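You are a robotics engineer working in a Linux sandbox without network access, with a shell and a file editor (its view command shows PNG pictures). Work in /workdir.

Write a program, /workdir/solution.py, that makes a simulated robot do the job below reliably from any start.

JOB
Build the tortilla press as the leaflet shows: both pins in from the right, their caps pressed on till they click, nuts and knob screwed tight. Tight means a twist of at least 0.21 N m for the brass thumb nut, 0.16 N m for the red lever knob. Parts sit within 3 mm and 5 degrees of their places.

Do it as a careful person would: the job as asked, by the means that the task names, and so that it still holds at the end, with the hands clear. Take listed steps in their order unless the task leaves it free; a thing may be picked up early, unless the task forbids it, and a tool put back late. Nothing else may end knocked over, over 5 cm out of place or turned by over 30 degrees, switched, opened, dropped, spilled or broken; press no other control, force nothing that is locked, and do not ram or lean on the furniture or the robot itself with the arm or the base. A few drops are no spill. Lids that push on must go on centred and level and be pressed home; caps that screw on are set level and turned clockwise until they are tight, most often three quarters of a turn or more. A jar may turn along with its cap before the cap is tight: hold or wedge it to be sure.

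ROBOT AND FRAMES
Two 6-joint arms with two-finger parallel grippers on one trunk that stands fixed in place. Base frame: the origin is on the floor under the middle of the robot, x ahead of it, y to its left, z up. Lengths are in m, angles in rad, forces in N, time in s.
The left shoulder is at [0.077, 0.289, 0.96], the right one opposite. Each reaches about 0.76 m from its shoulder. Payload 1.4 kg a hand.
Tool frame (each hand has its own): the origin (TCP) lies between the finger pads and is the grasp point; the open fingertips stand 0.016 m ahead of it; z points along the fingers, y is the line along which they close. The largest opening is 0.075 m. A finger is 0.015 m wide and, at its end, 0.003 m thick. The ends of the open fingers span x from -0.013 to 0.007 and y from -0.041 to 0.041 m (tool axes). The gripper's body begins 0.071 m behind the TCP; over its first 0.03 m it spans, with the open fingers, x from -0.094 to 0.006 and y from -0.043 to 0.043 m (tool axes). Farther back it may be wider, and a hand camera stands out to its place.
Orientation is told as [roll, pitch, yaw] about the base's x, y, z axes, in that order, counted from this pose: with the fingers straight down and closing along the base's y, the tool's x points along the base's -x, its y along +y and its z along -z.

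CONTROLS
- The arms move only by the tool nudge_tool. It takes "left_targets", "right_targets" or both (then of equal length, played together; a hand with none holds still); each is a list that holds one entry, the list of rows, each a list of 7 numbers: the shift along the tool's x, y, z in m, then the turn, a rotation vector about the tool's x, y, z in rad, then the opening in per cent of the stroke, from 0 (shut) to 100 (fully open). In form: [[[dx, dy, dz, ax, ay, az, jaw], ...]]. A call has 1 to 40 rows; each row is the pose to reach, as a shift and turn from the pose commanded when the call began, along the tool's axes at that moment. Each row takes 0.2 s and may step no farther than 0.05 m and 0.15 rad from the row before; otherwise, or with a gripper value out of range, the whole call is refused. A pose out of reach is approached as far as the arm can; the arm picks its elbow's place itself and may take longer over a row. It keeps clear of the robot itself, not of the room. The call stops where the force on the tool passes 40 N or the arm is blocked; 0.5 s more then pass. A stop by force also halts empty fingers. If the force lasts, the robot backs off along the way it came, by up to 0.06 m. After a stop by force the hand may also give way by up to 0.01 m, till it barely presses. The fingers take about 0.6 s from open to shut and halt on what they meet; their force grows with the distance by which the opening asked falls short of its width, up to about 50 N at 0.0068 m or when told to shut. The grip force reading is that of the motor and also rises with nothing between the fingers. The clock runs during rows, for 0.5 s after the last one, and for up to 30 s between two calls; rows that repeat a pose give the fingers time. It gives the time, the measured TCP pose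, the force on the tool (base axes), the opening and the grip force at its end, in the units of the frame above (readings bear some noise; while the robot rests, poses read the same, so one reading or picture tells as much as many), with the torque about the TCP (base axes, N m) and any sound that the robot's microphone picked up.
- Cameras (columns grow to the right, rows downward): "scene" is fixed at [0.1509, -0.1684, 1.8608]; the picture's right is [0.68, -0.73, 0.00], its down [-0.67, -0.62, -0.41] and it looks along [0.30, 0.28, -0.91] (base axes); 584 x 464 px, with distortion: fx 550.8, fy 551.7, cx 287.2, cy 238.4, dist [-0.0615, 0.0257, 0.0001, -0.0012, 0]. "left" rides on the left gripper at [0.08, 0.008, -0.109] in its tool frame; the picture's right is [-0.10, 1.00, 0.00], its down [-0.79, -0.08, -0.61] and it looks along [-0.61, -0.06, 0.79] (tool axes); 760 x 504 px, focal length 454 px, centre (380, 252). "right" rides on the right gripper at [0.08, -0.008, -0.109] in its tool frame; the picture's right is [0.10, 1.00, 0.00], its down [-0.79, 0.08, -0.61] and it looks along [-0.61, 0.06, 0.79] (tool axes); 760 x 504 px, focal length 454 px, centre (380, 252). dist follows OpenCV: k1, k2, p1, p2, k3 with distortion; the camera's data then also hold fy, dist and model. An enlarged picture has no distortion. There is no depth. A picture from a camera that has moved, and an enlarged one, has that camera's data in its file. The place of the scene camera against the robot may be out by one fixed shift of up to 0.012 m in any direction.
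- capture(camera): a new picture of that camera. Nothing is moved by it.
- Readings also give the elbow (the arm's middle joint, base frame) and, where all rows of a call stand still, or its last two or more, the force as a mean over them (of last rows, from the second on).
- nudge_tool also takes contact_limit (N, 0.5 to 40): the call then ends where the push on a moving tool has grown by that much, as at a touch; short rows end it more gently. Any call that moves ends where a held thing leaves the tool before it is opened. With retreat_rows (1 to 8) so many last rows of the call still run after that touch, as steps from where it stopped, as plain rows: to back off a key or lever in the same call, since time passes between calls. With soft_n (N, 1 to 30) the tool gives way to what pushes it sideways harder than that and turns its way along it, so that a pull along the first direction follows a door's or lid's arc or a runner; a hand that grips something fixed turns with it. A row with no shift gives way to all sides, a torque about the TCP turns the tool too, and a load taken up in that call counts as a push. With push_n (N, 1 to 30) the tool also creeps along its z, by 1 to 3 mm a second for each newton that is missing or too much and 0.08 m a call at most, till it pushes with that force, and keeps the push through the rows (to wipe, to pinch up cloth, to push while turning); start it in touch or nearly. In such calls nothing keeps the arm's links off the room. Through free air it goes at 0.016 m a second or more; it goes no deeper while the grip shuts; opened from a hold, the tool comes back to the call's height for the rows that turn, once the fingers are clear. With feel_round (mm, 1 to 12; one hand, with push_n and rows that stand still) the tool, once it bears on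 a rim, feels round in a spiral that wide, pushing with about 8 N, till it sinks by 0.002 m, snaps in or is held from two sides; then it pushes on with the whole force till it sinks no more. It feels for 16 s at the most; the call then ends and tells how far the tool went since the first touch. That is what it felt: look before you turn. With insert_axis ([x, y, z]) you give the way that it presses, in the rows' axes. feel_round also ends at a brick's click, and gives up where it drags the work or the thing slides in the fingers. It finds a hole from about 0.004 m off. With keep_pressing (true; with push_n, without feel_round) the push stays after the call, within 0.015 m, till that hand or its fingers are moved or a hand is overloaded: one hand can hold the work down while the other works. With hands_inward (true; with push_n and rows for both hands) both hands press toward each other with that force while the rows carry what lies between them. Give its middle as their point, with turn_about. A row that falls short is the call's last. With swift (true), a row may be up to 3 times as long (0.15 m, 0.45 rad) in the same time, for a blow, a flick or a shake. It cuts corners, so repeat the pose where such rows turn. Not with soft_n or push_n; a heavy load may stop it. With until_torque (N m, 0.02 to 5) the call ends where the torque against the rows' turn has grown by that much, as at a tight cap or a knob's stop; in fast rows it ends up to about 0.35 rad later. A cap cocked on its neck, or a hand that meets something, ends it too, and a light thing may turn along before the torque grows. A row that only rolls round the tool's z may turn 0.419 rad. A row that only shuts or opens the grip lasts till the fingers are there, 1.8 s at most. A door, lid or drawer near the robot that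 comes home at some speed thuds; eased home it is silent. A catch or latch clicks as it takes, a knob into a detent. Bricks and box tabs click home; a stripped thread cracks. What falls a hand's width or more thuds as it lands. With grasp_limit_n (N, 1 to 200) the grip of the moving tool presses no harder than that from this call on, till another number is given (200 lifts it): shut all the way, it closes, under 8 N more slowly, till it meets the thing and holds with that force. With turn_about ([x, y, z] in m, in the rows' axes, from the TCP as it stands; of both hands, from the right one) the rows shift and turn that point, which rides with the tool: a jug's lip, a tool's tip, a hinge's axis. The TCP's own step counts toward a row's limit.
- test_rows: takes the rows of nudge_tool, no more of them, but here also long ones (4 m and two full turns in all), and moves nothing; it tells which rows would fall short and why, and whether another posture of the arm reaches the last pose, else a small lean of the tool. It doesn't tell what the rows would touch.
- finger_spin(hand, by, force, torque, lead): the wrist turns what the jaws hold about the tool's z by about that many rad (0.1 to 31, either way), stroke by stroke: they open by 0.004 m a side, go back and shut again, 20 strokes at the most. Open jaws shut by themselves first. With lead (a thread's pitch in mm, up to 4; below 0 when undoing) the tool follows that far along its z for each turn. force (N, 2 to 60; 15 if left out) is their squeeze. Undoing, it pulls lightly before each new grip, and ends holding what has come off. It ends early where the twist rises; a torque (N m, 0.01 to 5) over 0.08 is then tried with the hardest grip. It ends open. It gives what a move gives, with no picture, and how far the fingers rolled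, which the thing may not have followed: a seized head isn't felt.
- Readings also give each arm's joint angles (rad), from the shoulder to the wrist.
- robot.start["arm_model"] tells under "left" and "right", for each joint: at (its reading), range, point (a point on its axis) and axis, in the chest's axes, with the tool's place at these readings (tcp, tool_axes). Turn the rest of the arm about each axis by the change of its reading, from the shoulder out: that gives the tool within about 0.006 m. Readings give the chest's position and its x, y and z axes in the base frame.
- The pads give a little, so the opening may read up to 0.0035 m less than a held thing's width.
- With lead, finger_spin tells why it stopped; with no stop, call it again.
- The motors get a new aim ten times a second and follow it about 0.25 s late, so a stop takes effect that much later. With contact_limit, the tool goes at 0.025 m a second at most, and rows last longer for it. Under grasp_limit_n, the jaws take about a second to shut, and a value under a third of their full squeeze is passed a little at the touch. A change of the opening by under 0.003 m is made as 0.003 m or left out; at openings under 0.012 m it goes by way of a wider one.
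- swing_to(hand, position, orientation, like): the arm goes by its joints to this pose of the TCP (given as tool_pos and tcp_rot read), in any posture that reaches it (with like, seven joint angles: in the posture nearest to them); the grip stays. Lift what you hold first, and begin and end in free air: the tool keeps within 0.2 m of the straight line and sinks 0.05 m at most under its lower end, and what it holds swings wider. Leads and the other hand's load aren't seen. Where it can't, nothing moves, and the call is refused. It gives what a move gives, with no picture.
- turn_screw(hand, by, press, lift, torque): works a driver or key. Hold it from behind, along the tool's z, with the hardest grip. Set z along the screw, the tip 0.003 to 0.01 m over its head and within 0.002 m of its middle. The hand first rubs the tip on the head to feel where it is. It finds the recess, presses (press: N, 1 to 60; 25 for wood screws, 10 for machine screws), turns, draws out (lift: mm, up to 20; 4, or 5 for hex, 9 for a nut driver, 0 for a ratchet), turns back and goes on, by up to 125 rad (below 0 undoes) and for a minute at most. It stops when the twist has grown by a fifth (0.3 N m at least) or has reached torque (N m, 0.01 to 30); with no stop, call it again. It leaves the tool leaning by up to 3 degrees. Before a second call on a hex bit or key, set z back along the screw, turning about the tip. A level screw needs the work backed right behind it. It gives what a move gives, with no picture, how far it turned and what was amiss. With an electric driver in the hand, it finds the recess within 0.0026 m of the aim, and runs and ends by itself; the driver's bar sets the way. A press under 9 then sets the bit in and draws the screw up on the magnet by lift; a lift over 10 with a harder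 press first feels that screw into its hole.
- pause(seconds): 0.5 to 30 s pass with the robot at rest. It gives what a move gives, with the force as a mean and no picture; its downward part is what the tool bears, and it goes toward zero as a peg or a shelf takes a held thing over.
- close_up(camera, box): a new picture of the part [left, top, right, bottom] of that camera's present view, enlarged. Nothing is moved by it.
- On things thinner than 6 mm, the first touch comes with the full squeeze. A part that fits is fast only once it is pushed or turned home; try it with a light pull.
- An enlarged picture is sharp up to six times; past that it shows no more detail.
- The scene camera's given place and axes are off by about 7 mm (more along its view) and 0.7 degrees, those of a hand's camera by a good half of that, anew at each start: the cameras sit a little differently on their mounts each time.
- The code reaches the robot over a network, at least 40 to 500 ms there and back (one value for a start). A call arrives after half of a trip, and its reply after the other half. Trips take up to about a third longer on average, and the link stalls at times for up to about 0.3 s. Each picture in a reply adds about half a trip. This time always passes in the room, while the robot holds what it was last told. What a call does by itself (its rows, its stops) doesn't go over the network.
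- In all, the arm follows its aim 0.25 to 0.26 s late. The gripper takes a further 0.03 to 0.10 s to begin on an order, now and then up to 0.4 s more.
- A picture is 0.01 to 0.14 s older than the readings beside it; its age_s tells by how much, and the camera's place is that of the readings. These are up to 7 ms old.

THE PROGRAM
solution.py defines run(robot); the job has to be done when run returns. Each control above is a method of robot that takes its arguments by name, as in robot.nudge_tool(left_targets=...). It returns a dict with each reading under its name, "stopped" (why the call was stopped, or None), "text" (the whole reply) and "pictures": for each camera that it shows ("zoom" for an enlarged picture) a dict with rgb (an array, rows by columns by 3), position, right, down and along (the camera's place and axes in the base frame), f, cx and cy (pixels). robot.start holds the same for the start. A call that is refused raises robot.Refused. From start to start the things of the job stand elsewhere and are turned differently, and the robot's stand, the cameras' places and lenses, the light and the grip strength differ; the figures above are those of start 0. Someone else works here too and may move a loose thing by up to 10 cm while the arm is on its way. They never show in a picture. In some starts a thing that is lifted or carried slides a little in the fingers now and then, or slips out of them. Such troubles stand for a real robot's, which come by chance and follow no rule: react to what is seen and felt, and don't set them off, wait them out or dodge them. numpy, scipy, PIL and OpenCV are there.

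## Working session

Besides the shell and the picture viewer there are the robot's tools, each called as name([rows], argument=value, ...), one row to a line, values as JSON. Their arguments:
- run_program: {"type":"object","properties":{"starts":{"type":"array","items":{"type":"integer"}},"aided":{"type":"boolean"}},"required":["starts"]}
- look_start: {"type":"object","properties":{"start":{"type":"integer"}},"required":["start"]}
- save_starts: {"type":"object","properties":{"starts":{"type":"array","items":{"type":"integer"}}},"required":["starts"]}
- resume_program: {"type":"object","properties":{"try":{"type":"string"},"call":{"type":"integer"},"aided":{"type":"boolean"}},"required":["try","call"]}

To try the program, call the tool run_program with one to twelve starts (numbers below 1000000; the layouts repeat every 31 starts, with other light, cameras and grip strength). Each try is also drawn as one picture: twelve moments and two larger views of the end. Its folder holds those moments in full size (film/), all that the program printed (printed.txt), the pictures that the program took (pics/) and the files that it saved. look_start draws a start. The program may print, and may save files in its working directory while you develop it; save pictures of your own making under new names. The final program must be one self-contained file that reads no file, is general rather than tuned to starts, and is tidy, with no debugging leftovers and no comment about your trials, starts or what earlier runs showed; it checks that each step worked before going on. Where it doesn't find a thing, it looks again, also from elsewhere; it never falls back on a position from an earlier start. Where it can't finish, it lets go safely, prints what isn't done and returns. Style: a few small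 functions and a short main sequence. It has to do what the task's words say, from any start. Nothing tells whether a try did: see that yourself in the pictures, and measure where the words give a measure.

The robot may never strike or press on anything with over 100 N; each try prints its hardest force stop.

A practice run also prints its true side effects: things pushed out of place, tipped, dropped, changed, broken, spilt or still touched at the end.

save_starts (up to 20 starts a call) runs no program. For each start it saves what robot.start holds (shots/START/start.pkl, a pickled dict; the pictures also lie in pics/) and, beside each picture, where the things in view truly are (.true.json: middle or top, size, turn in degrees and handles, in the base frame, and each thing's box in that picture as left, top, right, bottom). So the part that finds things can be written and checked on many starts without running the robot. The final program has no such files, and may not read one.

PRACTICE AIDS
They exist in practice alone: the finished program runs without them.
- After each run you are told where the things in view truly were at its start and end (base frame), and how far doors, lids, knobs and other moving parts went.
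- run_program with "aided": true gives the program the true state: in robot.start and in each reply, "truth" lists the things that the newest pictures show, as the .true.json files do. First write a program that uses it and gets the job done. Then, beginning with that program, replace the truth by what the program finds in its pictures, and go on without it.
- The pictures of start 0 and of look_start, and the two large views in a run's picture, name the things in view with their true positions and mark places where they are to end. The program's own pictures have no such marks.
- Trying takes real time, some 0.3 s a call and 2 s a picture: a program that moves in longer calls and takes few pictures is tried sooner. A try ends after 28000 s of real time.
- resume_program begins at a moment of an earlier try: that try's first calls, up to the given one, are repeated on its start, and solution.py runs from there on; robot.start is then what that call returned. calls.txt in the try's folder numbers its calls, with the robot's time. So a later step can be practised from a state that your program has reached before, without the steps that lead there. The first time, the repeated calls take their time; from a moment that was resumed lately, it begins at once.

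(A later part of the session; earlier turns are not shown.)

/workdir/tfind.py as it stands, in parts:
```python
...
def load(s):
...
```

```bash
cd /workdir && cat src/g_plan.py src/h_cell.py src/i_find.py
```

```text
# ---------------------------------------------------------------- planning

KEEP_OUT = Shape(hulls=[[(x, y, z) for y in (-250, 250) for x, z in ((155, 0), (250, 290), (400, 290), (400, 0))]])
TRUNK = Shape([((-300, -450, 0), (150, 450, 895), 0)], grain=200)
SWEEP = np.array([.5, .5, .35, .25, .2, .15])
BACK = pose(-.045 * Z)


def nearby(solids, points):
    low, high = points.min(0) - .05, points.max(0) + .05
    boxes = [place(T, shape.corners) for shape, T in solids]
    return [solid for solid, box in zip(solids, boxes) if (box.min(0) < high).all() and (box.max(0) > low).all()]


def gap_between(solids, others):
    cloud = np.concatenate([place(T, shape.skin) for shape, T in solids])
    return min((shape.distance(place(inv(T), cloud)).min() for shape, T in nearby(others, cloud)), default=.05)


def clearance(arm, q, width, solids, floor=BOARD, load=None):
    """For each posture, how far the arm with its load stays from the solids and from the floor, beyond its errors."""
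    chain = links(arm.side, np.atleast_2d(q))
    cloud = np.concatenate([place(T, shape.skin) for shape, T in hand_solids(np.eye(4), width)])
    margins = np.clip(.08 * norm(cloud * [1, 0, 1] - [0, 0, .01]), .0015, .015)
    if load:
        cloud = np.r_[cloud, place(load.local, load.kind.shape.skin[::1 + len(load.kind.shape.skin) // 300])]
    points = np.concatenate([place(chain[5] @ TOOL, cloud)] + [place(chain[j], LIMBS[j].skin) for j in (2, 3)], axis=1)
    gaps, heights = np.full(points.shape[:2], .06), points[..., 2] - floor
    for shape, T in nearby(solids, points.reshape(-1, 3)):
        box = place(T, shape.corners)
        near = ((points > box.min(0) - .05) & (points < box.max(0) + .05)).all(-1)
        gaps[near] = np.minimum(gaps[near], shape.distance(place(inv(T), points[near])))
    margins = np.r_[margins, np.zeros(len(cloud) - len(margins)), np.full(points.shape[1] - len(cloud), .01)]
    return (np.array([gaps, heights]) - margins).min(2).T


def detours(arm, q):
    T = tool_pose(arm.side, q)
    inward = unit((SHOULDER[arm.side] - T[:3, 3]) * [1, 1, 0])
    lifted = [pose(up * Z + back * inward) @ T for up, back in product((.04, .1, .18), (0, .08, .18))]
    ways = [*joints_for(arm.side, np.array(lifted)), np.r_[q[0], 0, -.2, -.4, 0, q[5]]]
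    return [q] + [way for way in ways if room(way) > .12]


def eased(corners, step):
    """Joint angles at most about a step apart along the corners, gentle at both ends, and how far each has come."""
    lengths = np.r_[0, np.cumsum(norm(np.diff(corners, axis=0) * SWEEP))]
    far = (1 - np.cos(np.linspace(0, np.pi, int(lengths[-1] / step * 1.5) + 4))) / 2 * lengths[-1]
    return np.array([np.interp(far, lengths, column) for column in np.transpose(corners)]).T, far


def route(arm, goal, width, solids, floor):
    """A short path of joint angles that keeps clear of everything, or None."""
    ends = clearance(arm, [arm.joints, goal], width, solids, floor, arm.held) - .002
    tracks = [[arm.joints, a, b, goal] for a in detours(arm, arm.joints) for b in detours(arm, goal)]
    for corners in sorted(tracks, key=lambda corners: norm(np.diff(corners, axis=0) * SWEEP).sum()):
        path, far = eased(corners, .03)
        need = np.minimum(ends[0] + np.outer(far, [.1, .35]), ends[1] + np.outer(far[-1] - far, [.1, .35])).clip(max=[.018, .07])
        if all((clearance(arm, path[k::4], width, solids, floor, arm.held) > need[k::4]).all() for k in (0, 2, 1, 3)):
            return eased(corners, .045)[0][1:]


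class Station:
    """What it costs an arm to have a part along some poses, for each grasp and each like turn of the part."""

    def __init__(self, arm, kind, poses, solids, floor, grasps=None, force=0., spare=.12):
        self.arm, self.poses, self.solids, self.floor, self.grasps = arm, poses, solids, floor, grasps or kind.grasps
        self.force, hands = force, np.array([grasp.tool for grasp in self.grasps])[:, None, None]
        tools = np.array(poses) @ kind.likes[:, None] @ hands
        tools = np.concatenate([tools, tools[:, :, -1:] @ BACK], axis=2)
        self.q = joints_for(arm.side, tools)
        free = room(self.q - arm.errors[0]).min(-1)
        lowest = place(tools[:, :, -2], np.r_[PALM.corners[:8], LENS.corners[:8]])[..., 2].min(-1)
        self.cost = np.where((free > spare) & (lowest > floor + .008), 1, np.inf) * (
            .15 / np.maximum(free - .08, .01) + .5 * (1 + tools[:, :, -2, 2, 2]) + .05 * abs(self.q[:, :, -2, 5]))
        if force:
            push = wrench(poses[-1][:3, 3], force * poses[-1][:3, 2])
            give = joint_twists(arm.side, self.q[:, :, -2]) @ push / STIFFNESS
            self.cost += np.where(room(self.q[:, :, -2] - arm.errors[0] - give) > .1, 6 * norm(give), np.inf)
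        self.checked = np.zeros(self.cost.shape, bool)

    def clear(self, g, like):
        if not self.checked[g, like]:
            q = self.q[g, like]
            self.checked[g, like] = True
            gap = clearance(self.arm, np.r_[q, [(q[-1] + q[-2]) / 2]], self.grasps[g].opening, self.solids, self.floor)
            self.cost[g, like] += np.inf if gap.min() < 0 else 0
        return self.cost[g, like] < np.inf

    def best_like(self, g):
        return next((like for like in np.argsort(self.cost[g]) if self.cost[g, like] < np.inf and self.clear(g, like)), None)


def cheapest_grasp(*stations):
    """The cost and number of the grasp that looks best at all the stations."""
    costs = sum(station.cost.min(1) for station in stations) + [grasp.cost for grasp in stations[0].grasps]
    return costs.min(), costs.argmin()


def best_plan(plans):
    """A plan is an extra cost and some legs, a leg the stations that one grasp has to serve. Gives the cheapest
    plan that is free of collisions, with a grasp for each leg."""
    def price(plan):
        return plan[0] + sum(cheapest_grasp(*leg)[0] for leg in plan[1])

    prices = np.array([price(plan) for plan in plans] + [np.inf])
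    while prices.min() < np.inf:
        k = prices.argmin()
        grasps = [cheapest_grasp(*leg)[1] for leg in plans[k][1]]
        if (price(plans[k]) <= prices[k]
                and all(station.best_like(g) is not None for leg, g in zip(plans[k][1], grasps) for station in leg)
                and price(plans[k]) <= prices[k]):
            return prices[k], plans[k], grasps
        prices[k] = price(plans[k])
    return np.inf, None, None


def viewpoints(arm, focus, distance, steep):
    """Postures that look at a point from about that far, the most promising first."""
    count = 5000
    toward = unit(RANDOM.normal(size=(count, 3)))
    toward[:, 2] = -abs(toward[:, 2])
    far = distance * RANDOM.uniform(.75, 1.35, count)
    cameras = frame(focus - toward * far[:, None], RANDOM.normal(size=(count, 3)), toward) @ pose(turn=-.22 * X)
    q = joints_for(arm.side, cameras @ inv(arm.camera.local))
    merit = steep * -toward[:, 2] - abs(far / distance - 1) - .5 * norm((q - arm.joints) * SWEEP)
    keep = np.flatnonzero((room(q - arm.errors[0]) > .2) & (toward[:, 2] < -.25))
    keep = keep[np.argsort(-merit[keep])]
    return q[keep], cameras[keep], merit[keep]


def best_views(arm, focus, subjects, solids, floor, distance, steep, unlike=None):
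    """Free postures from which the subjects (shapes with their poses) are seen well, the best first."""
    rated = []
    for q, camera, merit in zip(*viewpoints(arm, focus, distance, steep)):
        if (clearance(arm, q, arm.width, solids, floor, arm.held) > [.025, .06]).all():
            hand = hand_solids(tool_pose(arm.side, q), arm.width)[1:]
            for shape, T in subjects:
                edges = Edges(View(camera), shape, T, hand + [solid for solid in solids if solid[0] is not shape])
                near = [norm(place(T, at) - focus) < distance / 3 + .05 for at in (edges.at, shape.at)]
                merit += 5 * np.sqrt(near[0].sum() / (near[1].sum() + 1))
            if unlike is not None:
                merit += 1.5 * norm(np.cross(unit(focus - unlike), unit(focus - camera[:3, 3])))
            rated.append((merit, q))
            if len(rated) == 70:
                break
    return [q for _, q in sorted(rated, key=lambda item: -item[0])]


# ---------------------------------------------------------------- the work cell: travelling and looking

PATCH = Shape([((-110, -150, -1), (110, 150, 0), 0)], rings=[(2, (0, 0, 0), 70, 1)], grain=100)
PARTS = [("base", BASE), ("plate", PLATE), ("lever", LEVER), ("block", BLOCK), ("fork", FORK),
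         ("long pin", LONG_PIN), ("short pin", SHORT_PIN), ("knob", KNOB), ("first cap", CAP), ("second cap", CAP),
         ("first nut", NUT), ("second nut", NUT)]


class Cell:
    def __init__(self, robot):
        self.belief = Belief()
        self.arms = [Arm(robot, side, self.belief) for side in SHOULDER]
        self.parts = {name: Thing(self.belief, name, kind) for name, kind in PARTS}
        self.base, self.finger = self.parts["base"], Thing(self.belief, "finger")
        self.origin = np.array([.42, .12, TABLE])
        self.floor, self.cradles, self.spots, self.built = BOARD + .07, [], [], [self.base]

    def other(self, arm):
        return self.arms[arm is self.arms[0]]

    def things(self, *but):
        return [(part.kind.shape, part.pose) for part in self.parts.values() if part.known and part not in but]

    def obstacles(self, *but):
        """The parts that lie still, the cradles, the robot's trunk and the zone behind the press where the leaflet stands."""
        held = [arm.held for arm in self.arms]
        return self.things(*but, *held) + self.cradles + [(TRUNK, np.eye(4)), (KEEP_OUT, pose(self.origin))]

    def around(self, arm):
        other = self.other(arm)
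        return self.obstacles() + other.solids() + ([(other.held.kind.shape, other.held.pose)] if other.held else [])


def travel(cell, arm, q, jaw=None):
    """Takes the arm through free air to a posture."""
    width = arm.width if jaw is None else jaw
    path = route(arm, q, max(width, arm.width), cell.around(arm), cell.floor)
    if path is None:
        raise Trouble(f"no free way for the {arm.side} arm")
    if arm.adrift:
        arm.anchor()
    arm.trim *= 0
    if not arm.follow(path, jaw, rest=2):
        raise Trouble(f"the {arm.side} arm was stopped on its way")
    check_load(arm)


def check_load(arm, share=1.):
    """Allows for a slide of the held part, and notices its loss."""
    part = arm.held
    if part and arm.width < arm.grasp.width - .006:
        arm.held, arm.carrying = None, False
        part.lose()
        raise Trouble(f"the {part.name} slipped out of the fingers")
    if part:
        part.doubt(share * np.array([1.5, .2, 1.5]), share * np.array([.5, 2.5, .5]), arm.pose @ pose(.008 * Z))


def park(cell, arm):
    home = np.array([.7 * np.sign(SHOULDER[arm.side][1]), -.1, 0, -.3, 0, 0])
    if norm(arm.joints - home) > .2 and not arm.held:
        travel(cell, arm, home)


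def aim_camera(cell, arm, focus, subjects, distance=.27, steep=1.5, unlike=None, extra=()):
    """Moves the arm to a good view of the subjects; tells whether there was one."""
    for q in best_views(arm, focus, subjects, cell.around(arm) + list(extra), cell.floor, distance, steep, unlike)[:4]:
        if route(arm, q, arm.width, cell.around(arm), cell.floor) is not None:
            travel(cell, arm, q)
            return True
    return False


def blockers(cell, arm, thing):
    return cell.things(thing) + arm.solids()[1:4] + cell.other(arm).solids()


def track(cell, arm, picture, thing, shape=None):
    """Fits a thing to the arm's newest picture and, if it fits, learns from it."""
    picture.camera = arm.camera.pose
    rates = adjoint(inv(thing.pose)) @ (thing.rates() - arm.camera.rates())
    rates[5] *= not (thing.kind and thing.kind.is_round)
    solids = [] if shape else blockers(cell, arm, thing)
    fit = Fit(picture, shape or thing.kind.shape, thing.pose, rates @ cell.belief.cov @ rates.T, solids)
    if fit.good:
        cell.belief.update(rates, fit.info, fit.pull)
    picture.camera = arm.camera.pose
    return fit


def look(cell, arm, *parts, focus=None):
    """Takes a picture and tells which parts of the press, and of those given, it shows as expected."""
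    picture = arm.picture(focus)
    order = cell.built + [part for part in parts if part not in cell.built]
    return [part for part in order if track(cell, arm, picture, part).good]


def wide_look(cell, arm):
    """A whole picture, from which the camera's place on the hand and the arm's errors are learnt first."""
    picture = arm.picture()
    for s in BOTH if arm.width > .06 and not arm.held else ():
        cell.finger.attach(arm, arm.pose @ pose(s * arm.width / 2 * Y), spread(.3, .1))
        track(cell, arm, picture, cell.finger, FINGER_EDGES[s])
    if cell.base.known:
        track(cell, arm, picture, cell.base)
    picture.blank(arm.solids()[1:4], 20)
    picture.blank(cell.other(arm).solids(), 1)
    return picture


def sweep(cell, arm, x, y):
    """A whole picture of the table round a point, if the arm can take one."""
    focus = np.array([x, y, BOARD])
    return [wide_look(cell, arm)] if aim_camera(cell, arm, focus, [(PATCH, pose(focus))], .36, 4) else []


# ---------------------------------------------------------------- finding the parts

def strike_out(picture, part):
    kind = part.kind
    fit = Fit(picture, kind.shape, part.pose, part_spread(kind, part.pose, 5, 2), picture.blockers)
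    picture.blank([(kind.shape, fit.pose if fit.good else part.pose)], 1)


def sightings(picture, kind, allowed):
    """Poses at which a picture may show a part, each with a rating."""
    for rest in kind.rests:
        for T in candidates(picture, kind, rest, allowed):
            tilt = 5 if kind in (BLOCK, LEVER, KNOB, PLATE) else 2
            fit = Fit(picture, kind.shape, T, part_spread(kind, T, [4, 4, 4], [tilt, tilt, 2]), picture.blockers)
            if fit.merit:
                paint = picture.paint_score(picture.project(place(fit.edges.seen, kind.core)), kind.paint)
                yield (fit.merit + .25 * paint) * min(1, fit.edges.shown / .8) ** .5, fit.pose


def search(cell, pictures, parts):
    """Looks for parts in whole pictures, the largest first, and tells whether it found them all."""
    for picture, part in product(pictures, cell.parts.values()):
        if part.known:
            strike_out(picture, part)
    for part in parts:
        def allowed(xy):
            free = (xy[:, 0] > .17) & (xy[:, 0] < cell.origin[0] + .19) & (abs(xy[:, 1] - cell.origin[1]) < .62)
            return free & np.all([norm(xy - wrong[:2]) > .025 for wrong in part.not_at], axis=0)

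        found = [sighting for picture in pictures for sighting in sightings(picture, part.kind, allowed)]
        rating, T = max(found, key=lambda sighting: sighting[0], default=(0, None))
        if rating > .62:
            part.attach(None, T, part_spread(part.kind, T, 7, [5, 5, 4]))
            part.sure = False
            for picture in pictures:
                strike_out(picture, part)
    return all(part.known for part in parts)


def hunt(cell, part, near):
    """Looks for a part round a point, then all over the table, with either hand."""
    grid = [cell.origin[:2] + offset for offset in product((-.12, .05), np.arange(-.45, .5, .15))]
    for spot in [near[:2], near[:2]] + sorted(grid, key=lambda spot: norm(spot - near[:2])):
        spot = spot + RANDOM.uniform(-.03, .03, 2)
        arm = min(cell.arms, key=lambda arm: norm(spot - SHOULDER[arm.side][:2]) + 9 * bool(arm.held))
        park(cell, cell.other(arm))
        if search(cell, sweep(cell, arm, *spot), [part]):
            return
    raise Trouble(f"the {part.name} was not found")


def survey(cell):
    """Finds the base, then the parts to its left and right."""
    parts = list(cell.parts.values())
    for arm in cell.arms[::-1]:
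        park(cell, arm)
    hunt(cell, cell.base, np.array([.47, .12]))
    T = frame([*cell.base.pose[:2, 3], TABLE], cell.base.pose[:3, 1], Z)
    cell.base.attach(None, T, part_spread(BASE, T, [15, 15, .3], [.4, .4, 3]))
    cell.origin = np.r_[cell.base.middle[:2], TABLE]
    for arm, side, wanted in zip(cell.arms, (1, -1), (parts[1:4], parts[4:])):
        park(cell, cell.other(arm))
        offsets = [(0, 0), (-.1, .25), (.06, .27)] + [(0, .38)] * (side > 0)
        pictures = [picture for x, y in offsets for picture in sweep(cell, arm, *cell.origin[:2] + [x, side * y])]
        search(cell, pictures, wanted)
        for part in wanted:
            part.last = cell.origin + side * .27 * Y
    cell.floor = BOARD


def turned_round(part):
    """The part's pose had it lain the other way round."""
    return spin(Z, np.pi, part.middle) @ part.pose


def way_round(cell, arm, picture, part):
    """How much better a picture shows the part as believed than the other way round, by the edges that differ."""
    kind, solids = part.kind, blockers(cell, arm, part)
    fits = [Fit(picture, kind.shape, T, part_spread(kind, T, 1.5, 2), solids) for T in (part.pose, turned_round(part))]
    if not all(fit.merit for fit in fits):
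        return 0
    apart = norm(fits[0].edges.pixels[:, None] - fits[1].edges.pixels) / fits[0].edges.scale.mean()
    differing = [apart.min(1) > .0016, apart.min(0) > .0016]
    return np.subtract(*[((fit.scores - .3) * fit.edges.weights)[own].sum() for fit, own in zip(fits, differing)])


def watcher_for(cell, point):
    return min((arm for arm in cell.arms if not arm.held), key=lambda arm: norm(point - SHOULDER[arm.side]))


def inspect(cell, part):
    """Looks closely at a part from several sides; tells whether it is where it was believed to be."""
    arm, eye, hits, evidence = watcher_for(cell, part.middle), None, 0, 0
    park(cell, cell.other(arm))
    for _ in range(4):
        distance = .17 + 1.2 * part.kind.shape.radius
        if aim_camera(cell, arm, part.middle, [(part.kind.shape, part.pose)], distance, 1, eye):
            eye, picture = arm.camera.pose[:3, 3], arm.picture()
            track(cell, arm, picture, cell.base)
            if part.kind.two_ways and not part.sure:
                evidence += way_round(cell, arm, picture, part)
                if evidence < 0:
                    evidence = -evidence
                    part.attach(None, turned_round(part), part_spread(part.kind, turned_round(part), 4, 4))
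            hits += track(cell, arm, picture, part).good
        if hits >= 2 and (part.sure or not part.kind.two_ways or evidence > 1):
            break
    part.sure = hits >= 2
    return part.sure


def locate(cell, part):
    """Makes sure of where a part lies, and finds it again if it has been moved or dropped."""
    for _ in range(4):
        if not part.known:
            hunt(cell, part, part.last)
        known = part.sure
        if inspect(cell, part):
            return
        part.not_at = part.not_at + [part.middle] if not known else []
        part.lose()
    raise Trouble(f"the {part.name} could not be made out")
```

```bash
cd /workdir && cat src/j_hand.py src/k_join.py src/l_main.py; cat tplan.py tp.sh build.py lib.py exp_survey.py ov.py mont.py tl.py
```

```text
# ---------------------------------------------------------------- picking up and putting down

def underside(kind, T):
    return place(T, kind.shape.corners)[:, 2].min()


def table_station(cell, arm, part, T, grasps=None):
    """The station for picking a part up from a pose, or putting it down there."""
    return Station(arm, part.kind, [pose(.03 * Z) @ T, T], cell.obstacles(part), underside(part.kind, T) + .0025, grasps)


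def spot_under(part):
    """The point of the table under a part, and how far round it the table is known to be level."""
    return np.r_[place(part.pose, part.kind.centre)[:2], underside(part.kind, part.pose)], part.kind.shape.radius


def resting_places(cell, part):
    """Free poses in which the part can be put down for a while, each with an extra cost."""
    kind, plate, solids = part.kind, cell.parts["plate"], cell.obstacles(part)
    points = [point for point, size in cell.spots + [spot_under(part)] * (not part.cradled) if size > .6 * kind.shape.radius]
    if kind.shape.radius > .09 and not kind.is_round:
        points = [point + [x, y, 0] for point in points for x, y in product((0, -.04), (0, -.035, .035))]
    if plate in cell.built and kind is not LEVER:
        points += [place(plate.pose, [x, y, .022]) for x, y in product((-.045, -.012, .04), (-.052, .052))]
        points += [place(plate.pose, [-.045, 0, .0398])] * (kind not in (LONG_PIN, SHORT_PIN))
    for point, rest in product(points, kind.rests):
        upright = abs(rest[2, 2]) > .9
        rest = pose(point - place(rest, kind.centre) * [1, 1, 0]) @ rest
        for k in range(1 if upright and kind.is_round else 12):
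            T = spin(Z, k * np.pi / 6 + np.arctan2(*cell.base.pose[1::-1, 0]), point) @ rest
            cloud = place(T, kind.shape.skin) + MM * Z
            need = np.minimum(.7 * (cloud[:, 2] - point[2]), .007)
            if all((shape.distance(place(inv(P), cloud)) > need).all() for shape, P in nearby(solids, cloud)):
                yield 0 if upright else 2, T


def plan_fetch(cell, part, goals):
    """The first leg of the cheapest way to bring a part to one of the goals: two stations and a grasp."""
    starts = [table_station(cell, arm, part, part.pose) for arm in cell.arms]
    plans = [(0, [[start, goal]]) for start in starts for goal in goals if start.arm is goal.arm]
    if best_plan(plans)[0] > 7 and len(goals) <= 2:
        for cost, T in resting_places(cell, part):
            rests = {arm: table_station(cell, arm, part, T) for arm in cell.arms}
            plans += [(cost + 1, [[start, rests[start.arm]], [rests[goal.arm], goal]]) for start in starts for goal in goals]
    _, plan, grasps = best_plan(plans)
    if plan is None:
        raise Trouble(f"no grasp brings the {part.name} to its place")
    return *plan[1][0], grasps[0]


def take_hold(cell, part, station, g, force=200):
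    """Closes the fingers on a part, steering by the hand's camera."""
    arm, grasp, like = station.arm, station.grasps[g], station.best_like(g)
    hold = part.kind.likes[like] @ grasp.tool
    travel(cell, arm, station.q[g, like, -1], grasp.opening)
    for back in (.018, 0):
        if part not in look(cell, arm, part):
            part.doubt(4, 4)
            if part not in look(cell, arm, part):
                raise Trouble(f"the {part.name} is not where it was")
        if back:
            arm.settle(part.pose @ hold @ pose(-back * Z), 1.2 * MM)
    arm.move(part.pose @ hold, .008)
    if arm.miss(part.pose @ hold) > .005:
        raise Trouble(f"the fingers met something on their way round the {part.name}")
    off = twist(inv(arm.pose) @ part.pose @ hold) * [1, 0, 1, 0, 1, 0]
    arm.grip(0, force)
    arm.grasp = Grasp(hold @ inv(pose(off[:3], off[3:])), grasp.width, 0)
    if abs(arm.width - grasp.width + .001) > .0045:
        raise Trouble(f"the fingers missed the {part.name}")


def pick_up(cell, part, station, g):
    arm, kind = station.arm, part.kind
    park(cell, cell.other(arm))
    take_hold(cell, part, station, g)
    if part.cradled:
        cell.cradles.append((CRADLES[kind], part.pose))
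    elif underside(kind, part.pose) < BOARD + .01 and abs(part.pose[2, 2]) > .995:
        cell.spots.append(spot_under(part))
    part.cradled = False
    part.attach(arm, arm.pose @ inv(arm.grasp.tool))
    part.doubt([1, .3, 1], [1, 2, 1], arm.pose @ pose(.008 * Z))
    arm.held, arm.carrying = part, True
    arm.move(pose(.035 * Z) @ arm.pose, .01)
    check_load(arm)


def see_load(cell, arm):
    """Looks at how the held part sits in the fingers."""
    for _ in range(3):
        seen = look(cell, arm, arm.held)
        if arm.held in seen:
            return seen
        check_load(arm)
        arm.held.doubt([3, .3, 3], [1, 6, 1], arm.pose @ pose(.008 * Z))
    raise Trouble(f"the {arm.held.name} does not show in the fingers")


def carry(cell, station):
    """Takes the held part to the first pose of a station, and gives the like turn of the part that suits it."""
    arm, part = station.arm, station.arm.held
    see_load(cell, arm)
    station = Station(arm, part.kind, station.poses, station.solids, station.floor - .003,
                      [Grasp(inv(part.local), arm.grasp.width - .006, 0)], station.force, .09)
    like = station.best_like(0)
    if like is None:
        raise Trouble(f"the {part.name} sits badly in the fingers")
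    travel(cell, arm, station.q[0, like, 0])
    return part.kind.likes[like]


def let_go(cell, arm, mate=None):
    """Takes all load off the fingers, opens them and draws back."""
    part, arm.carrying = arm.held, False
    arm.follow([arm.joints])
    if part:
        part.attach(mate, part.pose, part_spread(part.kind, part.pose, 1, 1.5))
    arm.held = None
    arm.grip(arm.grasp.opening)
    arm.move(arm.pose @ BACK, .012)


def put_down(cell, station):
    arm, part = station.arm, station.arm.held
    T = station.poses[-1] @ carry(cell, station)
    see_load(cell, arm)
    arm.settle(pose(.008 * Z) @ T @ inv(part.local), 1.5 * MM)
    for depth in (0, .003, .006, .009, .012):
        arm.move(pose(-depth * Z) @ T @ inv(part.local), .004)
        if underside(part.kind, part.pose) - underside(part.kind, T) + depth > .0018:
            break
    let_go(cell, arm)
    part.doubt(2, 3)


def fetch(cell, part, goals):
    """Takes a part up in a grasp that suits one of the goal stations, by way of other places if need be."""
    for _ in range(4):
        locate(cell, part)
        start, end, g = plan_fetch(cell, part, goals)
        pick_up(cell, part, start, g)
        if end in goals:
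            return end
        put_down(cell, end)
    raise Trouble(f"the {part.name} could not be brought to its place")


def in_the_way(cell, part, stations):
    """The loose parts that leave no passage for a part and the hand round it, and the solids of that passage."""
    loose = {other: [(other.kind.shape, other.pose)] for other in cell.parts.values()
             if other.known and other not in cell.built + [part]}
    path = [(part.kind.shape, T) for T in stations()[0].poses]
    blocking = [other for other in loose if gap_between(path, loose[other]) < .005]
    for ignored in (blocking, loose):
        _, plan, grasps = best_plan([(0, [[station]]) for station in stations(*ignored)])
        if plan:
            station, g = plan[1][0][0], grasps[0]
            hand = [solid for q in station.q[g, station.best_like(g)] for solid in arm_solids(station.arm.side, q, .04)[:4]]
            return [other for other in ignored if gap_between(path + hand, loose[other]) < .02], path + hand
    raise Trouble(f"the place of the {part.name} is out of reach")


def places_aside(cell, part, passage):
    stations = []
    for cost, T in resting_places(cell, part):
        gap = gap_between(passage, [(part.kind.shape, T)])
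        for arm in cell.arms if gap > .015 else ():
            stations.append(table_station(cell, arm, part, T))
            stations[-1].cost += cost + 5 * norm(T[:2, 3] - cell.origin[:2])
    return stations


def make_room(cell, part, stations):
    blocking, passage = in_the_way(cell, part, stations)
    for other in blocking:
        put_down(cell, fetch(cell, other, places_aside(cell, other, passage)))

# ---------------------------------------------------------------- joining the parts

class Seat:
    """The place of a part on its mate, with the most force that it may take to get it there."""

    def __init__(self, part, mate, local, force):
        self.part, self.mate, self.local, self.force = part, mate, local, force

    def pose(self, height=0.):
        return self.mate.pose @ self.local @ pose(height * Z)

    def tool(self, height, aside=(0, 0)):
        return self.pose(height) @ pose([*aside, 0]) @ inv(self.part.local)

    def offset(self):
        """Where the part's leading point is, counted from where it belongs."""
        return place(inv(self.pose()) @ self.part.pose, self.part.kind.lead) - self.part.kind.lead

    def push(self, force):
        return wrench(place(self.part.pose, self.part.kind.centre), -force * self.pose()[:3, 2])

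    def stations(self, cell, arms, entry):
        """A function that gives the stations at this seat, as if some parts were not there."""
        poses = [self.pose(height) for height in np.linspace(entry, 0, 3 + int(entry / .07))]
        return lambda *ignored: [Station(arm, self.part.kind, poses, cell.obstacles(self.part, *ignored), BOARD + .003,
                                         force=self.force) for arm in arms]


def post_watcher(cell, arm, seat):
    """Sets the free hand's camera to watch the held part meet its mate from another side."""
    watcher, part = cell.other(arm), seat.part
    focus = place(seat.pose(part.kind.entry), part.kind.lead)
    sweeps = [solid for h in (0, part.kind.entry / 2) for solid in arm_solids(arm.side, joints_for(arm.side, seat.tool(h)), .075)]
    subjects = [(part.kind.shape, seat.pose(part.kind.entry + .004)), (seat.mate.kind.shape, seat.mate.pose)]
    return watcher if aim_camera(cell, watcher, focus, subjects, .3, 0, arm.camera.pose[:3, 3], sweeps) else None


def align(cell, arm, seat, watcher, aside):
    """Holds the part just short of its mate and corrects it till the cameras show it in line."""
    part, height = seat.part, seat.part.kind.entry + .004
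    lead = place(part.local, part.kind.lead)
    for k, more in enumerate((.008, 0, 0, 0, 0)):
        if cell.base not in see_load(cell, arm) + (look(cell, watcher, part, focus=place(arm.pose, lead)) if watcher else []):
            raise Trouble("the press is not where it was")
        if k > 1 and arm.miss(seat.tool(height, aside), lead) < .8 * MM:
            return
        arm.settle(seat.tool(height + more, aside), .6 * MM, lead)


def drive(arm, seat, aside):
    """Pushes the held part home in short steps, wiggling it where it sticks; tells whether it got there."""
    force, most = 0, seat.force
    while (height := seat.offset()[2]) > .0008:
        step = min(height + .001, .005)
        around = [aside + .0015 * np.array([np.cos(a), np.sin(a)]) for a in np.arange(8) * np.pi / 4] if force else []
        path = [seat.tool(height - step / 2, aside)] + [seat.tool(height - step, at) for at in around + [aside]]
        arm.follow(joints_for(arm.side, np.array(path)), push=seat.push(force), rest=0)
        check_load(arm, .1)
        if height - seat.offset()[2] > .3 * step:
            force = max(force - 2, 0)
        elif force >= (most if height < seat.part.kind.entry - .004 else 2):
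            return height < .0025
        else:
            force += 2
    return True


def insert(cell, arm, seat, watcher):
    """Puts the held part into its seat, and tries a little to the side where it does not go in."""
    part = seat.part
    for aside in np.array([(0, 0), (0, 0), (0, 1), (0, -1), (1, 0), (-1, 0)]) * MM:
        align(cell, arm, seat, watcher, aside)
        drive(arm, seat, aside)
        cell.base.doubt([1, 1, 0], [0, 0, .4])
        check_load(arm)
        see_load(cell, arm)
        if seat.offset()[2] < .002 or seat.offset()[2] < part.kind.entry - .004 and drive(arm, seat, aside):
            return
        arm.move(seat.tool(part.kind.entry + .008), .008)
        check_load(arm)
    raise Trouble(f"the {part.name} does not go into its place")


def bring(cell, seat, arms):
    """Clears the way to a seat and brings the part before it; gives the arm that holds it."""
    stations = seat.stations(cell, arms, seat.part.kind.entry + .02)
    make_room(cell, seat.part, stations)
    goal = fetch(cell, seat.part, stations())
    seat.local = seat.local @ carry(cell, goal)
    return goal.arm


def place_part(cell, seat):
    arm = bring(cell, seat, cell.arms)
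    insert(cell, arm, seat, post_watcher(cell, arm, seat))
    let_go(cell, arm, seat.mate)

# ---------------------------------------------------------------- the job

def across(x, y, z):
    """The seat of a pin whose head is at this point on the right."""
    return frame(np.array([x, y, z]) * MM, X, -Y)


def cap_seat(pin):
    return pose((.0146 - pin.entry) * Z, np.pi * X)


STEPS = [("plate", "base", pose([0, 0, .0303]), 4, place_part),
         ("long pin", "base", across(95, -85, 42.1), 6, place_part),
         ("block", "plate", pose([.0261, 0, .0398]), 20, place_part),
         ("fork", "base", pose([-.11, 0, .0303]), 10, place_part),
         ("lever", "fork", pose([0, 0, .0742]), 4, place_part),
         ("short pin", "fork", across(0, -30, 75.5), 6, place_part)]


def run(robot):
    cell = Cell(robot)
    survey(cell)
    for name, mate, local, force, join in STEPS:
        seat = Seat(cell.parts[name], cell.parts[mate], local, force)
        join(cell, seat)
        cell.built.append(seat.part)
    for arm in cell.arms:
        park(cell, arm)
from tpaint import *
import sys,time
NAMES={'press base':['base'],'pressing plate':['plate'],'pressure block':['block'],'lever fork':['fork'],'press lever':['lever'],'long pin':['long pin'],'short pin':['short pin'],'red pin cap':['first cap','second cap'],'brass thumb nut':['first nut','second nut'],'red lever knob':['knob']}
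class Fake: pass
def make(s):
    r=Fake();r.start=pickle.load(open(f'shots/{s}/start.pkl','rb'));cell=Cell(r);left={k:list(v) for k,v in NAMES.items()}
    for t in truth(s):
        if left.get(t['name']):
            k,P=from_truth(t)
            if not k.is_round and 0: pass
            cell.parts[left[t['name']].pop(0)].attach(None,P)
    cell.origin=np.r_[cell.base.middle[:2],TABLE];cell.floor=BOARD
    return cell
ALL=[("plate", "base", pose([0, 0, .0303]), 4),("long pin", "base", across(95, -85, 42.1), 6),("first cap","long pin",cap_seat(LONG_PIN),25),
 ("block", "plate", pose([.0261, 0, .0398]), 20),("fork", "base", pose([-.11, 0, .0303]), 10),("first nut","base",pose([-.11,.068,.0423]),3),("second nut","base",pose([-.11,-.068,.0423]),3),
 ("lever", "fork", pose([0, 0, .0742]), 4),("short pin", "fork", across(0, -30, 75.5), 6),("second cap","short pin",cap_seat(SHORT_PIN),25),("knob","lever",pose([.2287,0,.0121]),3)]
def desc(st,g):
    like=st.best_like(g);q=st.q[g,like,-2];T=tool_pose(st.arm.side,q)
    return f"{np.degrees(np.arccos(min(1,-T[2,2]))):.0f}"+(f"/{room(q):.2f}" if room(q)<.25 else "")
if __name__=='__main__':
  for s in map(int,sys.argv[1:]):
    cell=make(s);out=[];t0=time.time()
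    for name,mate,local,force in ALL:
        part=cell.parts[name];seat=Seat(part,cell.parts[mate],local,force)
        if not part.known: out.append(name+' ?');continue
        arms=cell.arms
        if part.kind is CAP: arms=[cell.arms[int(cell.base.pose[1,1]<0)]]
        txt=name[:1]+name[-3:]+':'
        try:
            stations=seat.stations(cell,arms,part.kind.entry+.02);jobs=[(part,stations)]
            if part.kind is CAP: jobs=[(seat.mate,Seat(seat.mate,seat.mate,np.eye(4),25).stations(cell,[cell.other(arms[0])],0))]+jobs
            for pp,ss in jobs:
              blocking,passage=in_the_way(cell,pp,ss)
              for o in blocking:
                a,b,g=plan_fetch(cell,o,places_aside(cell,o,passage))
                txt+=f"[{o.name} {a.arm.side[0].upper()}{desc(a,g)}>{desc(b,g)} {(place(inv(cell.base.pose),b.poses[-1][:3,3])*1000).round()}]"
                cell.spots.append(spot_under(o));o.attach(None,b.poses[-1])
            for k in range(3):
                goals=stations()
                a,b,g=plan_fetch(cell,part,goals)
                txt+=f"{a.arm.side[0].upper()}{desc(a,g)}>{desc(b,g)} "
                if part.cradled: cell.cradles.append((CRADLES[part.kind],part.pose))
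                elif underside(part.kind,part.pose)<BOARD+.01 and abs(part.pose[2,2])>.995: cell.spots.append(spot_under(part))
                part.cradled=False
                if b in goals: break
                part.attach(None,b.poses[-1])
        except Trouble as e: txt+='FAIL '+str(e)[:9]
        out.append(txt)
        part.attach(seat.mate,seat.pose());cell.built.append(part)
        if part.kind is CAP:
            pin=seat.mate;st=Station(cell.other(arms[0]),pin.kind,[pin.pose],cell.obstacles(pin),BOARD+.003,force=25)
            p,_,g=best_plan([(0,[[st]])]);out[-1]+='brace '+(desc(st,g[0]) if g else 'FAIL')
    print(s,f'{time.time()-t0:.0f}s',' | '.join(out))
export OMP_NUM_THREADS=1; python tplan.py 0 1 2 3 4 5 6 7 > /tmp/o1 2>&1 & python tplan.py 8 9 10 11 12 13 14 15 > /tmp/o2 2>&1; wait; cat /tmp/o1 /tmp/o2
import glob,sys
s='\n'.join(open(f).read().strip('\n')+'\n\n' for f in sorted(glob.glob('/workdir/src/*.py'))).rstrip('\n')+'\n'
for f in sys.argv[1:]: s+='\n\n'+open(f).read()
open('/workdir/solution.py','w').write(s)
print(len(s.splitlines()),'lines')
import glob
for _f in sorted(glob.glob('/workdir/src/*.py')):
    exec(compile(open(_f).read(),_f,'exec'))
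np.set_printoptions(precision=4,suppress=True,linewidth=170)

import pickle,time,os
def things_of(t,T):
    if isinstance(t,dict):
        if 'name' in t: T[(t['name'],tuple(t['centre']))]=t
        else:
            for v in t.values(): things_of(v,T)
    elif isinstance(t,list):
        for v in t: things_of(v,T)
    return T
class Spy:
    def __init__(s,robot): s.robot=robot;s.start=robot.start;s.T=things_of(robot.start['truth'],{});s.Refused=robot.Refused
    def __getattr__(s,name):
        def call(**k):
            r=getattr(s.robot,name)(**k);things_of(r.get('truth'),s.T);s.last=r;return r
        return call
def run(robot):
    robot=Spy(robot);T=robot.T;b=[t for t in T.values() if t['name']=='press base'][0]
    cell=Cell(robot);log=[];t0=time.process_time()
    def keep(arm,pics):
        for p in pics:
            log.append(dict(side=arm.side,pic=robot.last['pictures'][arm.side],camera=p.camera,reply={k:v for k,v in arm.reply.items() if k not in('truth','pictures')},way=arm.way,tool=arm.pose))
    for arm in cell.arms[::-1]: arm.follow([arm.joints],.075);park(cell,arm)
    for arm,s in zip(cell.arms,(1,-1)):
        keep(arm,sweep(cell,arm,.47,.12))
        if s==1:
            P=pose(b['centre'],Z*(b['yaw']+90)*DEG)@pose(-BASE.shape.middle)
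            cell.base.attach(None,P,part_spread(BASE,P,2,[.4,.4,1]));cell.origin=np.r_[b['centre'][:2],TABLE]
            wide_look(cell,arm)
        for dx,dy in((-.1,.27),(.06,.27),(0,.38)) if s==1 else((-.1,.24),(.06,.27)):
            keep(arm,sweep(cell,arm,cell.origin[0]+dx,cell.origin[1]+s*dy))
        park(cell,arm)
    pickle.dump((list(T.values()),log),open('log.pkl','wb'))
    print(len(log),round(time.process_time()-t0),os.cpu_count(),os.getcwd(),os.path.exists('/workdir/lib.py'))
from lib import *
def overlay(pic,items,solids=(),scale=2,crop=None,at=None):
    im=cv2.resize(pic.rgb,None,fx=scale,fy=scale,interpolation=cv2.INTER_CUBIC);U=[]
    for S,T in items:
        e=Edges(pic,S,T,[s for s in list(solids)+list(items) if s[1] is not T]);U.append(e.pixels)
        for u,v in zip((e.pixels+.5)*scale-.5,pic.edge_score(e.pixels,e.tangents,2)): cv2.circle(im,(int(u[0]*16),int(u[1]*16)),14,(0,255,0) if v>.35 else (255,0,255),-1,cv2.LINE_AA,4)
    if crop:
        c=U[0].mean(0) if at is None and len(U[0]) else pic.project(place(inv(pic.camera),at if at is not None else items[0][1][:3,3]))
        c=np.clip((c*scale).astype(int),crop,np.array(im.shape[1::-1])-crop);im=im[c[1]-crop:c[1]+crop,c[0]-crop:c[0]+crop]
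    return im
import sys
from PIL import Image
def mont(files,cols,out='/tmp/m.png',scale=1.0):
    ims=[Image.open(f).convert('RGB') if isinstance(f,str) else Image.fromarray(f) for f in files]
    w=max(i.width for i in ims);h=max(i.height for i in ims)
    rows=(len(ims)+cols-1)//cols
    W=Image.new('RGB',(w*cols,h*rows))
    for k,i in enumerate(ims): W.paste(i,(w*(k%cols),h*(k//cols)))
    if scale!=1: W=W.resize((int(W.width*scale),int(W.height*scale)),Image.LANCZOS)
    W.save(out)
if __name__=='__main__':
    mont(sys.argv[3:],int(sys.argv[1]),scale=float(sys.argv[2]))
import pickle,json,sys
import numpy as np
def truth(s):
    out={}
    for c in ['scene','left','right']:
        t=json.load(open(f'shots/{s}/pics/000_{c}.true.json'))
        for x in t['things']:
            key=(x['name'],tuple(x['centre']))
            out[key]=x
    return list(out.values())
```

View /workdir/start0/pics/000_scene.png

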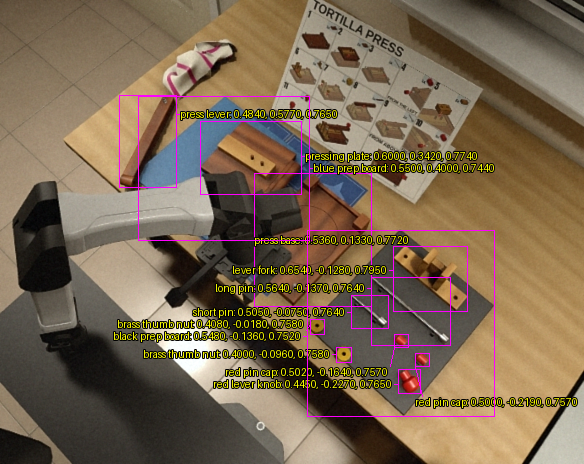

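```bash
cd /workdir && cat tpaint.py | head -50; ls shots/4/pics runs; time bash tp.sh
```

```text
from lib import *
import pickle
from tl import truth
KINDS={'press base':BASE,'pressing plate':PLATE,'pressure block':BLOCK,'lever fork':FORK,'press lever':LEVER,'long pin':LONG_PIN,'short pin':SHORT_PIN,'red pin cap':CAP,'brass thumb nut':NUT,'red lever knob':KNOB}
def from_truth(t):
    k=KINDS[t['name']];yaw=t['yaw']*DEG
    if not k.is_round: R=pose(turn=Z*(yaw+np.pi/2))
    elif k in(LONG_PIN,SHORT_PIN): R=pose(turn=Z*(yaw-np.pi/2))@pose(turn=Y*np.pi/2)
    elif k is CAP: R=pose(turn=Z*(yaw-np.pi/2))@pose(turn=Y*np.pi/2)
    elif k is NUT: R=pose(turn=Y*t['tilt']*DEG)
    else: R=pose(turn=Z*yaw)@pose(turn=Y*95*DEG)
    return k,pose(t['centre'])@R@pose(-k.shape.middle)
if __name__=='__main__':
  out={}
  for s in range(16):
    d=pickle.load(open(f'shots/{s}/start.pkl','rb'))
    T=[(t['name'],*from_truth(t)) for t in truth(s) if t['name'] in KINDS]
    for side in('left','right'):
        p=d['pictures'][side];pic=Picture(p,frame(p['position'],p['down'],p['along']))
        L=-np.diff(np.log(np.maximum(pic.soft-22,1)),axis=2)
        for n,k,P in T:
            u=pic.project(place(inv(pic.camera)@P,k.core))
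            if k in(BASE,PLATE,LEVER,FORK):
                ok=pic.inside(u)&(u[:,1]<200)
                if ok.sum()>10: out.setdefault(n,[]).append(np.r_[s,np.median(L[u[ok,1].astype(int),u[ok,0].astype(int)],0)])
  for n,v in out.items(): print(n,np.array(v).round(2).tolist())
runs:
002_start2
003_start0
004_start10
004_start15
004_start3
004_start4
005_start1
005_start13
005_start4
006_start12
006_start8
007_start14
007_start4
008_start0
008_start1
008_start2
008_start3
008_start4
008_start5
008_start6
008_start7
009_start0
010_start1
010_start10
010_start11
010_start14
010_start15
010_start2
010_start3
010_start6
010_start7
010_start8
010_start9

shots/4/pics:
000_left.json
000_left.png
000_left.true.json
000_right.json
000_right.png
000_right.true.json
000_scene.json
000_scene.png
000_scene.true.json
0 5s pate:L30>30 L30>30  | lpin:[fork R60>60 [-45.  -1.  70.]]R45>52  | fcap:FAIL no grasp brace 60 | bock:L45>45  | fork:L30>30  | fnut:L30>30  | snut:R30>30  | lver:L30>30  | spin:R45>45  | scap:R0>0 L45>45 brace 76 | knob:R25>75 
1 8s pate:L15>15  | lpin:R30>28 L28>30  | fcap:R0>0 R45>47 brace 45 | bock:L15>15  | fork:R45>45 L45>45  | fnut:R45>45  | snut:L30>30  | lver:L0>0 L15>15  | spin:L30>34 L26>33  | scap:R30>64/0.25 brace 61 | knob:R35>60 
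2 5s pate:L45>45  | lpin:[fork R60>60 [-45.  -1.  70.]]FAIL no grasp  | fcap:FAIL no grasp brace 60 | bock:[fork L30>30 [-42. 185.   8.]]L45>45  | fork:L30>30  | fnut:L30>30  | snut:R30>30  | lver:L45>45  | spin:R30>33  | scap:R0>0 L45>45 brace 77 | knob:R25>75 
3 7s pate:L15>15  | lpin:[fork R30>30 [-45.  -1.  70.]]R30>33  | fcap:R45>45 L30>41 brace 47 | bock:L15>15  | fork:L30>30  | fnut:L30>30  | snut:R30>30  | lver:L30>30  | spin:R45>47  | scap:R0>0 L45>45 brace 76 | knob:R18>10 R35>60 
4 6s pate:L15>15  | lpin:R30>33  | fcap:L30>33 brace 47 | bock:L15>15  | fork:R30>30  | fnut:L30>30  | snut:L15>15  | lver:L30>30  | spin:R45>45  | scap:R0>0 L45>45 brace 76 | knob:R25>75 
5 3s pate:L15>15  | lpin:[fork L45>45 [-45.  -1.  70.]]R45>52  | fcap:L30>30 brace 52 | bock:L0>0  | fork:L15>15  | fnut:L15>15  | snut:L15>15  | lver:L30>30  | spin:R45>45  | scap:L30>30 brace 76 | knob:L16>5 L35>60 
6 6s pate:L30>30  | lpin:FAIL no grasp  | fcap:R45>45 L0>30 brace 69 | bock:L30>30  | fork:R60>60  | fnut:L15>15  | snut:R30>30  | lver:L30>30  | spin:R45>47  | scap:R30>30 L0>0 brace 76 | knob:L25>75 
7 4s pate:L30>30  | lpin:FAIL no grasp  | fcap:FAIL no grasp brace FAIL | bock:L30>30  | fork:R60>60  | fnut:L30>30  | snut:R30>30  | lver:L30>30  | spin:R45>47  | scap:R0>0 L45>45 brace 75 | knob:R20>20 L25>75 
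8 4s pate:L15>15  | lpin:R45>43 L28/0.17>33  | fcap:L30>30 R45>45 brace 45 | bock:L15>15  | fork:FAIL no grasp  | fnut:L45>45  | snut:L45>45  | lver:L15>15 L15>15  | spin:L15/0.23>33/0.25  | scap:R15>61/0.19 brace 64 | knob:L38>60 
9 8s pate:L30>30  | lpin:[fork R60>60 [-45.   1.  70.]]R45>52  | fcap:FAIL no grasp brace 60 | bock:L15>15 L30>30  | fork:L30>30 L15>15  | fnut:L15>15  | snut:L15>15  | lver:L30>30  | spin:R45>45  | scap:R0>0 L0>0 brace 76 | knob:L25>75 
10 3s pate:L15>15  | lpin:[fork L30>30 [-46.  -0.  70.]]R30>41  | fcap:L30>30 brace 52 | bock:L0>0  | fork:L15>15  | fnut:L15>15  | snut:L15>15  | lver:L15>15 L15>15  | spin:R45>45  | scap:L30>30 brace 76 | knob:R25>75 
11 6s pate:L30>30  | lpin:[fork R60>60 [-45.  -1.  70.]]R45>52  | fcap:L30>33 brace 60 | bock:L45>45  | fork:L15>15  | fnut:R15>15 L45>45  | snut:L15>15  | lver:L30>30  | spin:R45>45  | scap:R0>0 L0>0 brace 76 | knob:R10>10 L25>75 
12 7s pate:L15>15  | lpin:[fork R30>30 [-45.  -1.  70.]]R30>52/0.24  | fcap:R30>30 L45>45 brace 45 | bock:L0>0  | fork:L30>30  | fnut:R15>15  | snut:L15>15  | lver:L15>15  | spin:R30>33  | scap:R0>0 L45>47 brace 76 | knob:R25>75 
13 5s pate:L30>30  | lpin:[fork R60>60 [-45.  -1.  70.]]R30>41  | fcap:FAIL no grasp brace 52 | bock:L15>15  | fork:L15>15  | fnut:L30>30  | snut:L15>15  | lver:L30>30  | spin:R45>45  | scap:R0>0 L30>33 brace 76 | knob:R20>75 
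14 4s pate:L15>15  | lpin:[fork R30>30 [-45.  -1.  70.]]R30>33  | fcap:L30>30 brace 47 | bock:L30>30  | fork:L15>15  | fnut:L30>30  | snut:L15>15  | lver:L30>30  | spin:R45>45  | scap:L30>30 brace 76 | knob:R10>18 R35>60 
15 8s pate:L30>30  | lpin:[fork R45>45 [-46.  -0.  70.]]R30>33  | fcap:FAIL no grasp brace 47 | bock:L15>15 R45>45  | fork:L30>30  | fnut:L30>30  | snut:R30>30  | lver:L0>0 L30>30  | spin:R30>33  | scap:R0>0 L45>45 brace 77 | knob:R5>5 R35>60 
real	0m46.289s
user	1m30.106s
sys	0m0.108s
```

```bash
cd /workdir && ls runs/010_start1 runs/010_start1/pics | head -40; head -20 runs/010_start1/calls.txt | cut -c1-220; python - <<'E'
import pickle
T,log=pickle.load(open('runs/010_start1/log.pkl','rb'))
for t in T: print(t)
print(log[0]['reply']['text'])
print(log[0]['reply'].keys())
E
```

```text
runs/010_start1:
calls.txt
film
film.png
log.pkl
pics
printed.txt
solution.py

runs/010_start1/pics:
000_left.json
000_left.png
000_right.json
000_right.png
000_scene.json
000_scene.png
011_left.json
011_left.png
012_left.json
012_left.png
014_left.json
014_left.png
017_left.json
017_left.png
019_left.json
019_left.png
024_right.json
024_right.png
027_right.json
027_right.png
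030_right.json
030_right.png
1 1.0 s nudge_tool
2 1.8 s swing_to
3 4.7 s nudge_tool
4 5.7 s nudge_tool
5 6.5 s swing_to
6 12.3 s nudge_tool
7 17.9 s nudge_tool
8 18.0 s capture
9 18.3 s capture
10 21.1 s nudge_tool
11 21.1 s capture
12 24.6 s nudge_tool
13 24.7 s capture
14 29.0 s nudge_tool
15 29.1 s capture
16 34.6 s nudge_tool
17 41.4 s nudge_tool
18 41.5 s capture
19 47.9 s nudge_tool
20 48.0 s capture
{'name': 'press base', 'centre': [0.455, 0.063, 0.772], 'size': [0.17, 0.247, 0.064], 'yaw': 89.0, 'tilt': 0, 'foot_top_z': [0.74, 0.804]}
{'name': 'pressing plate', 'centre': [0.457, 0.271, 0.774], 'size': [0.16, 0.186, 0.052], 'yaw': -90.0, 'tilt': 0, 'foot_top_z': [0.748, 0.8]}
{'name': 'pressure block', 'centre': [0.313, 0.328, 0.759], 'size': [0.036, 0.054, 0.022], 'yaw': -172.0, 'tilt': 0, 'foot_top_z': [0.748, 0.77]}
{'name': 'lever fork', 'centre': [0.555, -0.17, 0.795], 'size': [0.17, 0.04, 0.093], 'yaw': -90.0, 'tilt': 0, 'foot_top_z': [0.748, 0.841]}
{'name': 'press lever', 'centre': [0.435, 0.448, 0.768], 'size': [0.03, 0.263, 0.04], 'yaw': -89.0, 'tilt': 0, 'foot_top_z': [0.748, 0.788]}
{'name': 'long pin', 'centre': [0.466, -0.181, 0.764], 'size': [0.019, 0.019, 0.201], 'yaw': 0.0, 'tilt': 90, 'foot_top_z': [0.753, 0.775]}
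{'name': 'short pin', 'centre': [0.405, -0.121, 0.764], 'size': [0.019, 0.019, 0.091], 'yaw': 0.0, 'tilt': 90, 'foot_top_z': [0.753, 0.775]}
{'name': 'red pin cap', 'centre': [0.404, -0.21, 0.757], 'size': [0.018, 0.018, 0.022], 'yaw': 180.0, 'tilt': 90, 'foot_top_z': [0.747, 0.767]}
{'name': 'red pin cap', 'centre': [0.404, -0.265, 0.757], 'size': [0.018, 0.018, 0.022], 'yaw': 180.0, 'tilt': 90, 'foot_top_z': [0.747, 0.767]}
{'name': 'brass thumb nut', 'centre': [0.288, 0.023, 0.75], 'size': [0.028, 0.028, 0.02], 'yaw': 159.0, 'tilt': 0, 'foot_top_z': [0.74, 0.76]}
{'name': 'brass thumb nut', 'centre': [0.359, -0.065, 0.758], 'size': [0.028, 0.028, 0.02], 'yaw': 118.0, 'tilt': 0, 'foot_top_z': [0.748, 0.768]}
{'name': 'red lever knob', 'centre': [0.334, -0.228, 0.765], 'size': [0.034, 0.034, 0.043], 'yaw': 103.0, 'tilt': 95, 'foot_top_z': [0.746, 0.784]}
{'name': 'blue prep board', 'centre': [0.436, 0.353, 0.744], 'size': [0.28, 0.31, 0.008], 'yaw': -89.0, 'tilt': 0, 'foot_top_z': [0.74, 0.748]}
{'name': 'red peg', 'centre': [0.36, -0.765, 0.748], 'size': [0.072, 0.015, 0.016], 'yaw': -6.0, 'tilt': 0, 'foot_top_z': [0.74, 0.755]}
{'name': 'black prep board', 'centre': [0.45, -0.18, 0.752], 'size': [0.26, 0.31, 0.023], 'yaw': -90.0, 'tilt': 0, 'foot_top_z': [0.74, 0.763]}
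{'name': 'striped tortilla cloth', 'centre': [0.63, 0.608, 0.758], 'corners': [[0.516, 0.574, 0.744], [0.736, 0.572, 0.744], [0.734, 0.604, 0.754], [0.544, 0.65, 0.748]], 'top_z': 0.799, 'own_corners': [[0.736, 0.572, 0.744], [0.684, 0.652, 0.747], [0.582, 0.581, 0.748], [0.667, 0.604, 0.762]], 'lies_open': 0.19}
{'name': 'press leaflet', 'centre': [0.755, 0.118, 0.873], 'size': [0.42, 0.193, 0.265], 'yaw': -80.0, 'tilt': 0, 'foot_top_z': [0.74, 1.005]}
time: 17.9
left_tool_pos: [0.3655, 0.2681, 1.0414]
left_tcp_rot: [-0.127, 0.902, 1.887]
left_contact_force: [0.2, 0.2, 0.6]
left_mean force: [0.02, 0.5, 0.14]
left_wrist_torque: [-0.02, 0.01, 0.01]
left_grip_width: 0.0749
left_gripper_force: 0.0
left_joint angles: [-0.438, -0.044, 0.0, 2.018, 1.115, 0.661, 1.538]
left_elbow: [0.0681, 0.303, 1.2238]
right_tool_pos: [0.2795, -0.4859, 1.0683]
right_tcp_rot: [0.0, -0.405, -0.7]
right_contact_force: [0.8, -0.3, -0.3]
right_mean force: [0.19, 0.19, -0.04]
right_wrist_torque: [-0.01, 0.03, -0.01]
right_grip_width: 0.0749
right_gripper_force: 0.1
right_joint angles: [-0.703, -0.094, 0.0, 1.567, 1.264, 1.569, -0.003]
right_elbow: [0.056, -0.2968, 1.223]
left joints allow a turn about the tool's z of: [3.84, -0.349]
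chest position: [-0.0002, 0.0001, 0.9601]
chest axes: [[1.0, 0.0, 0.0], [0.0, 1.0, 0.0], [0.0, 0.0, 1.0]]
dict_keys(['stopped', 'text', 'time', 'left_tool_pos', 'left_tcp_rot', 'left_contact_force', 'left_mean force', 'left_wrist_torque', 'left_grip_width', 'left_gripper_force', 'left_joint angles', 'left_elbow', 'right_tool_pos', 'right_tcp_rot', 'right_contact_force', 'right_mean force', 'right_wrist_torque', 'right_grip_width', 'right_gripper_force', 'right_joint angles', 'right_elbow', "left joints allow a turn about the tool's z of", 'chest position', 'chest axes'])
```

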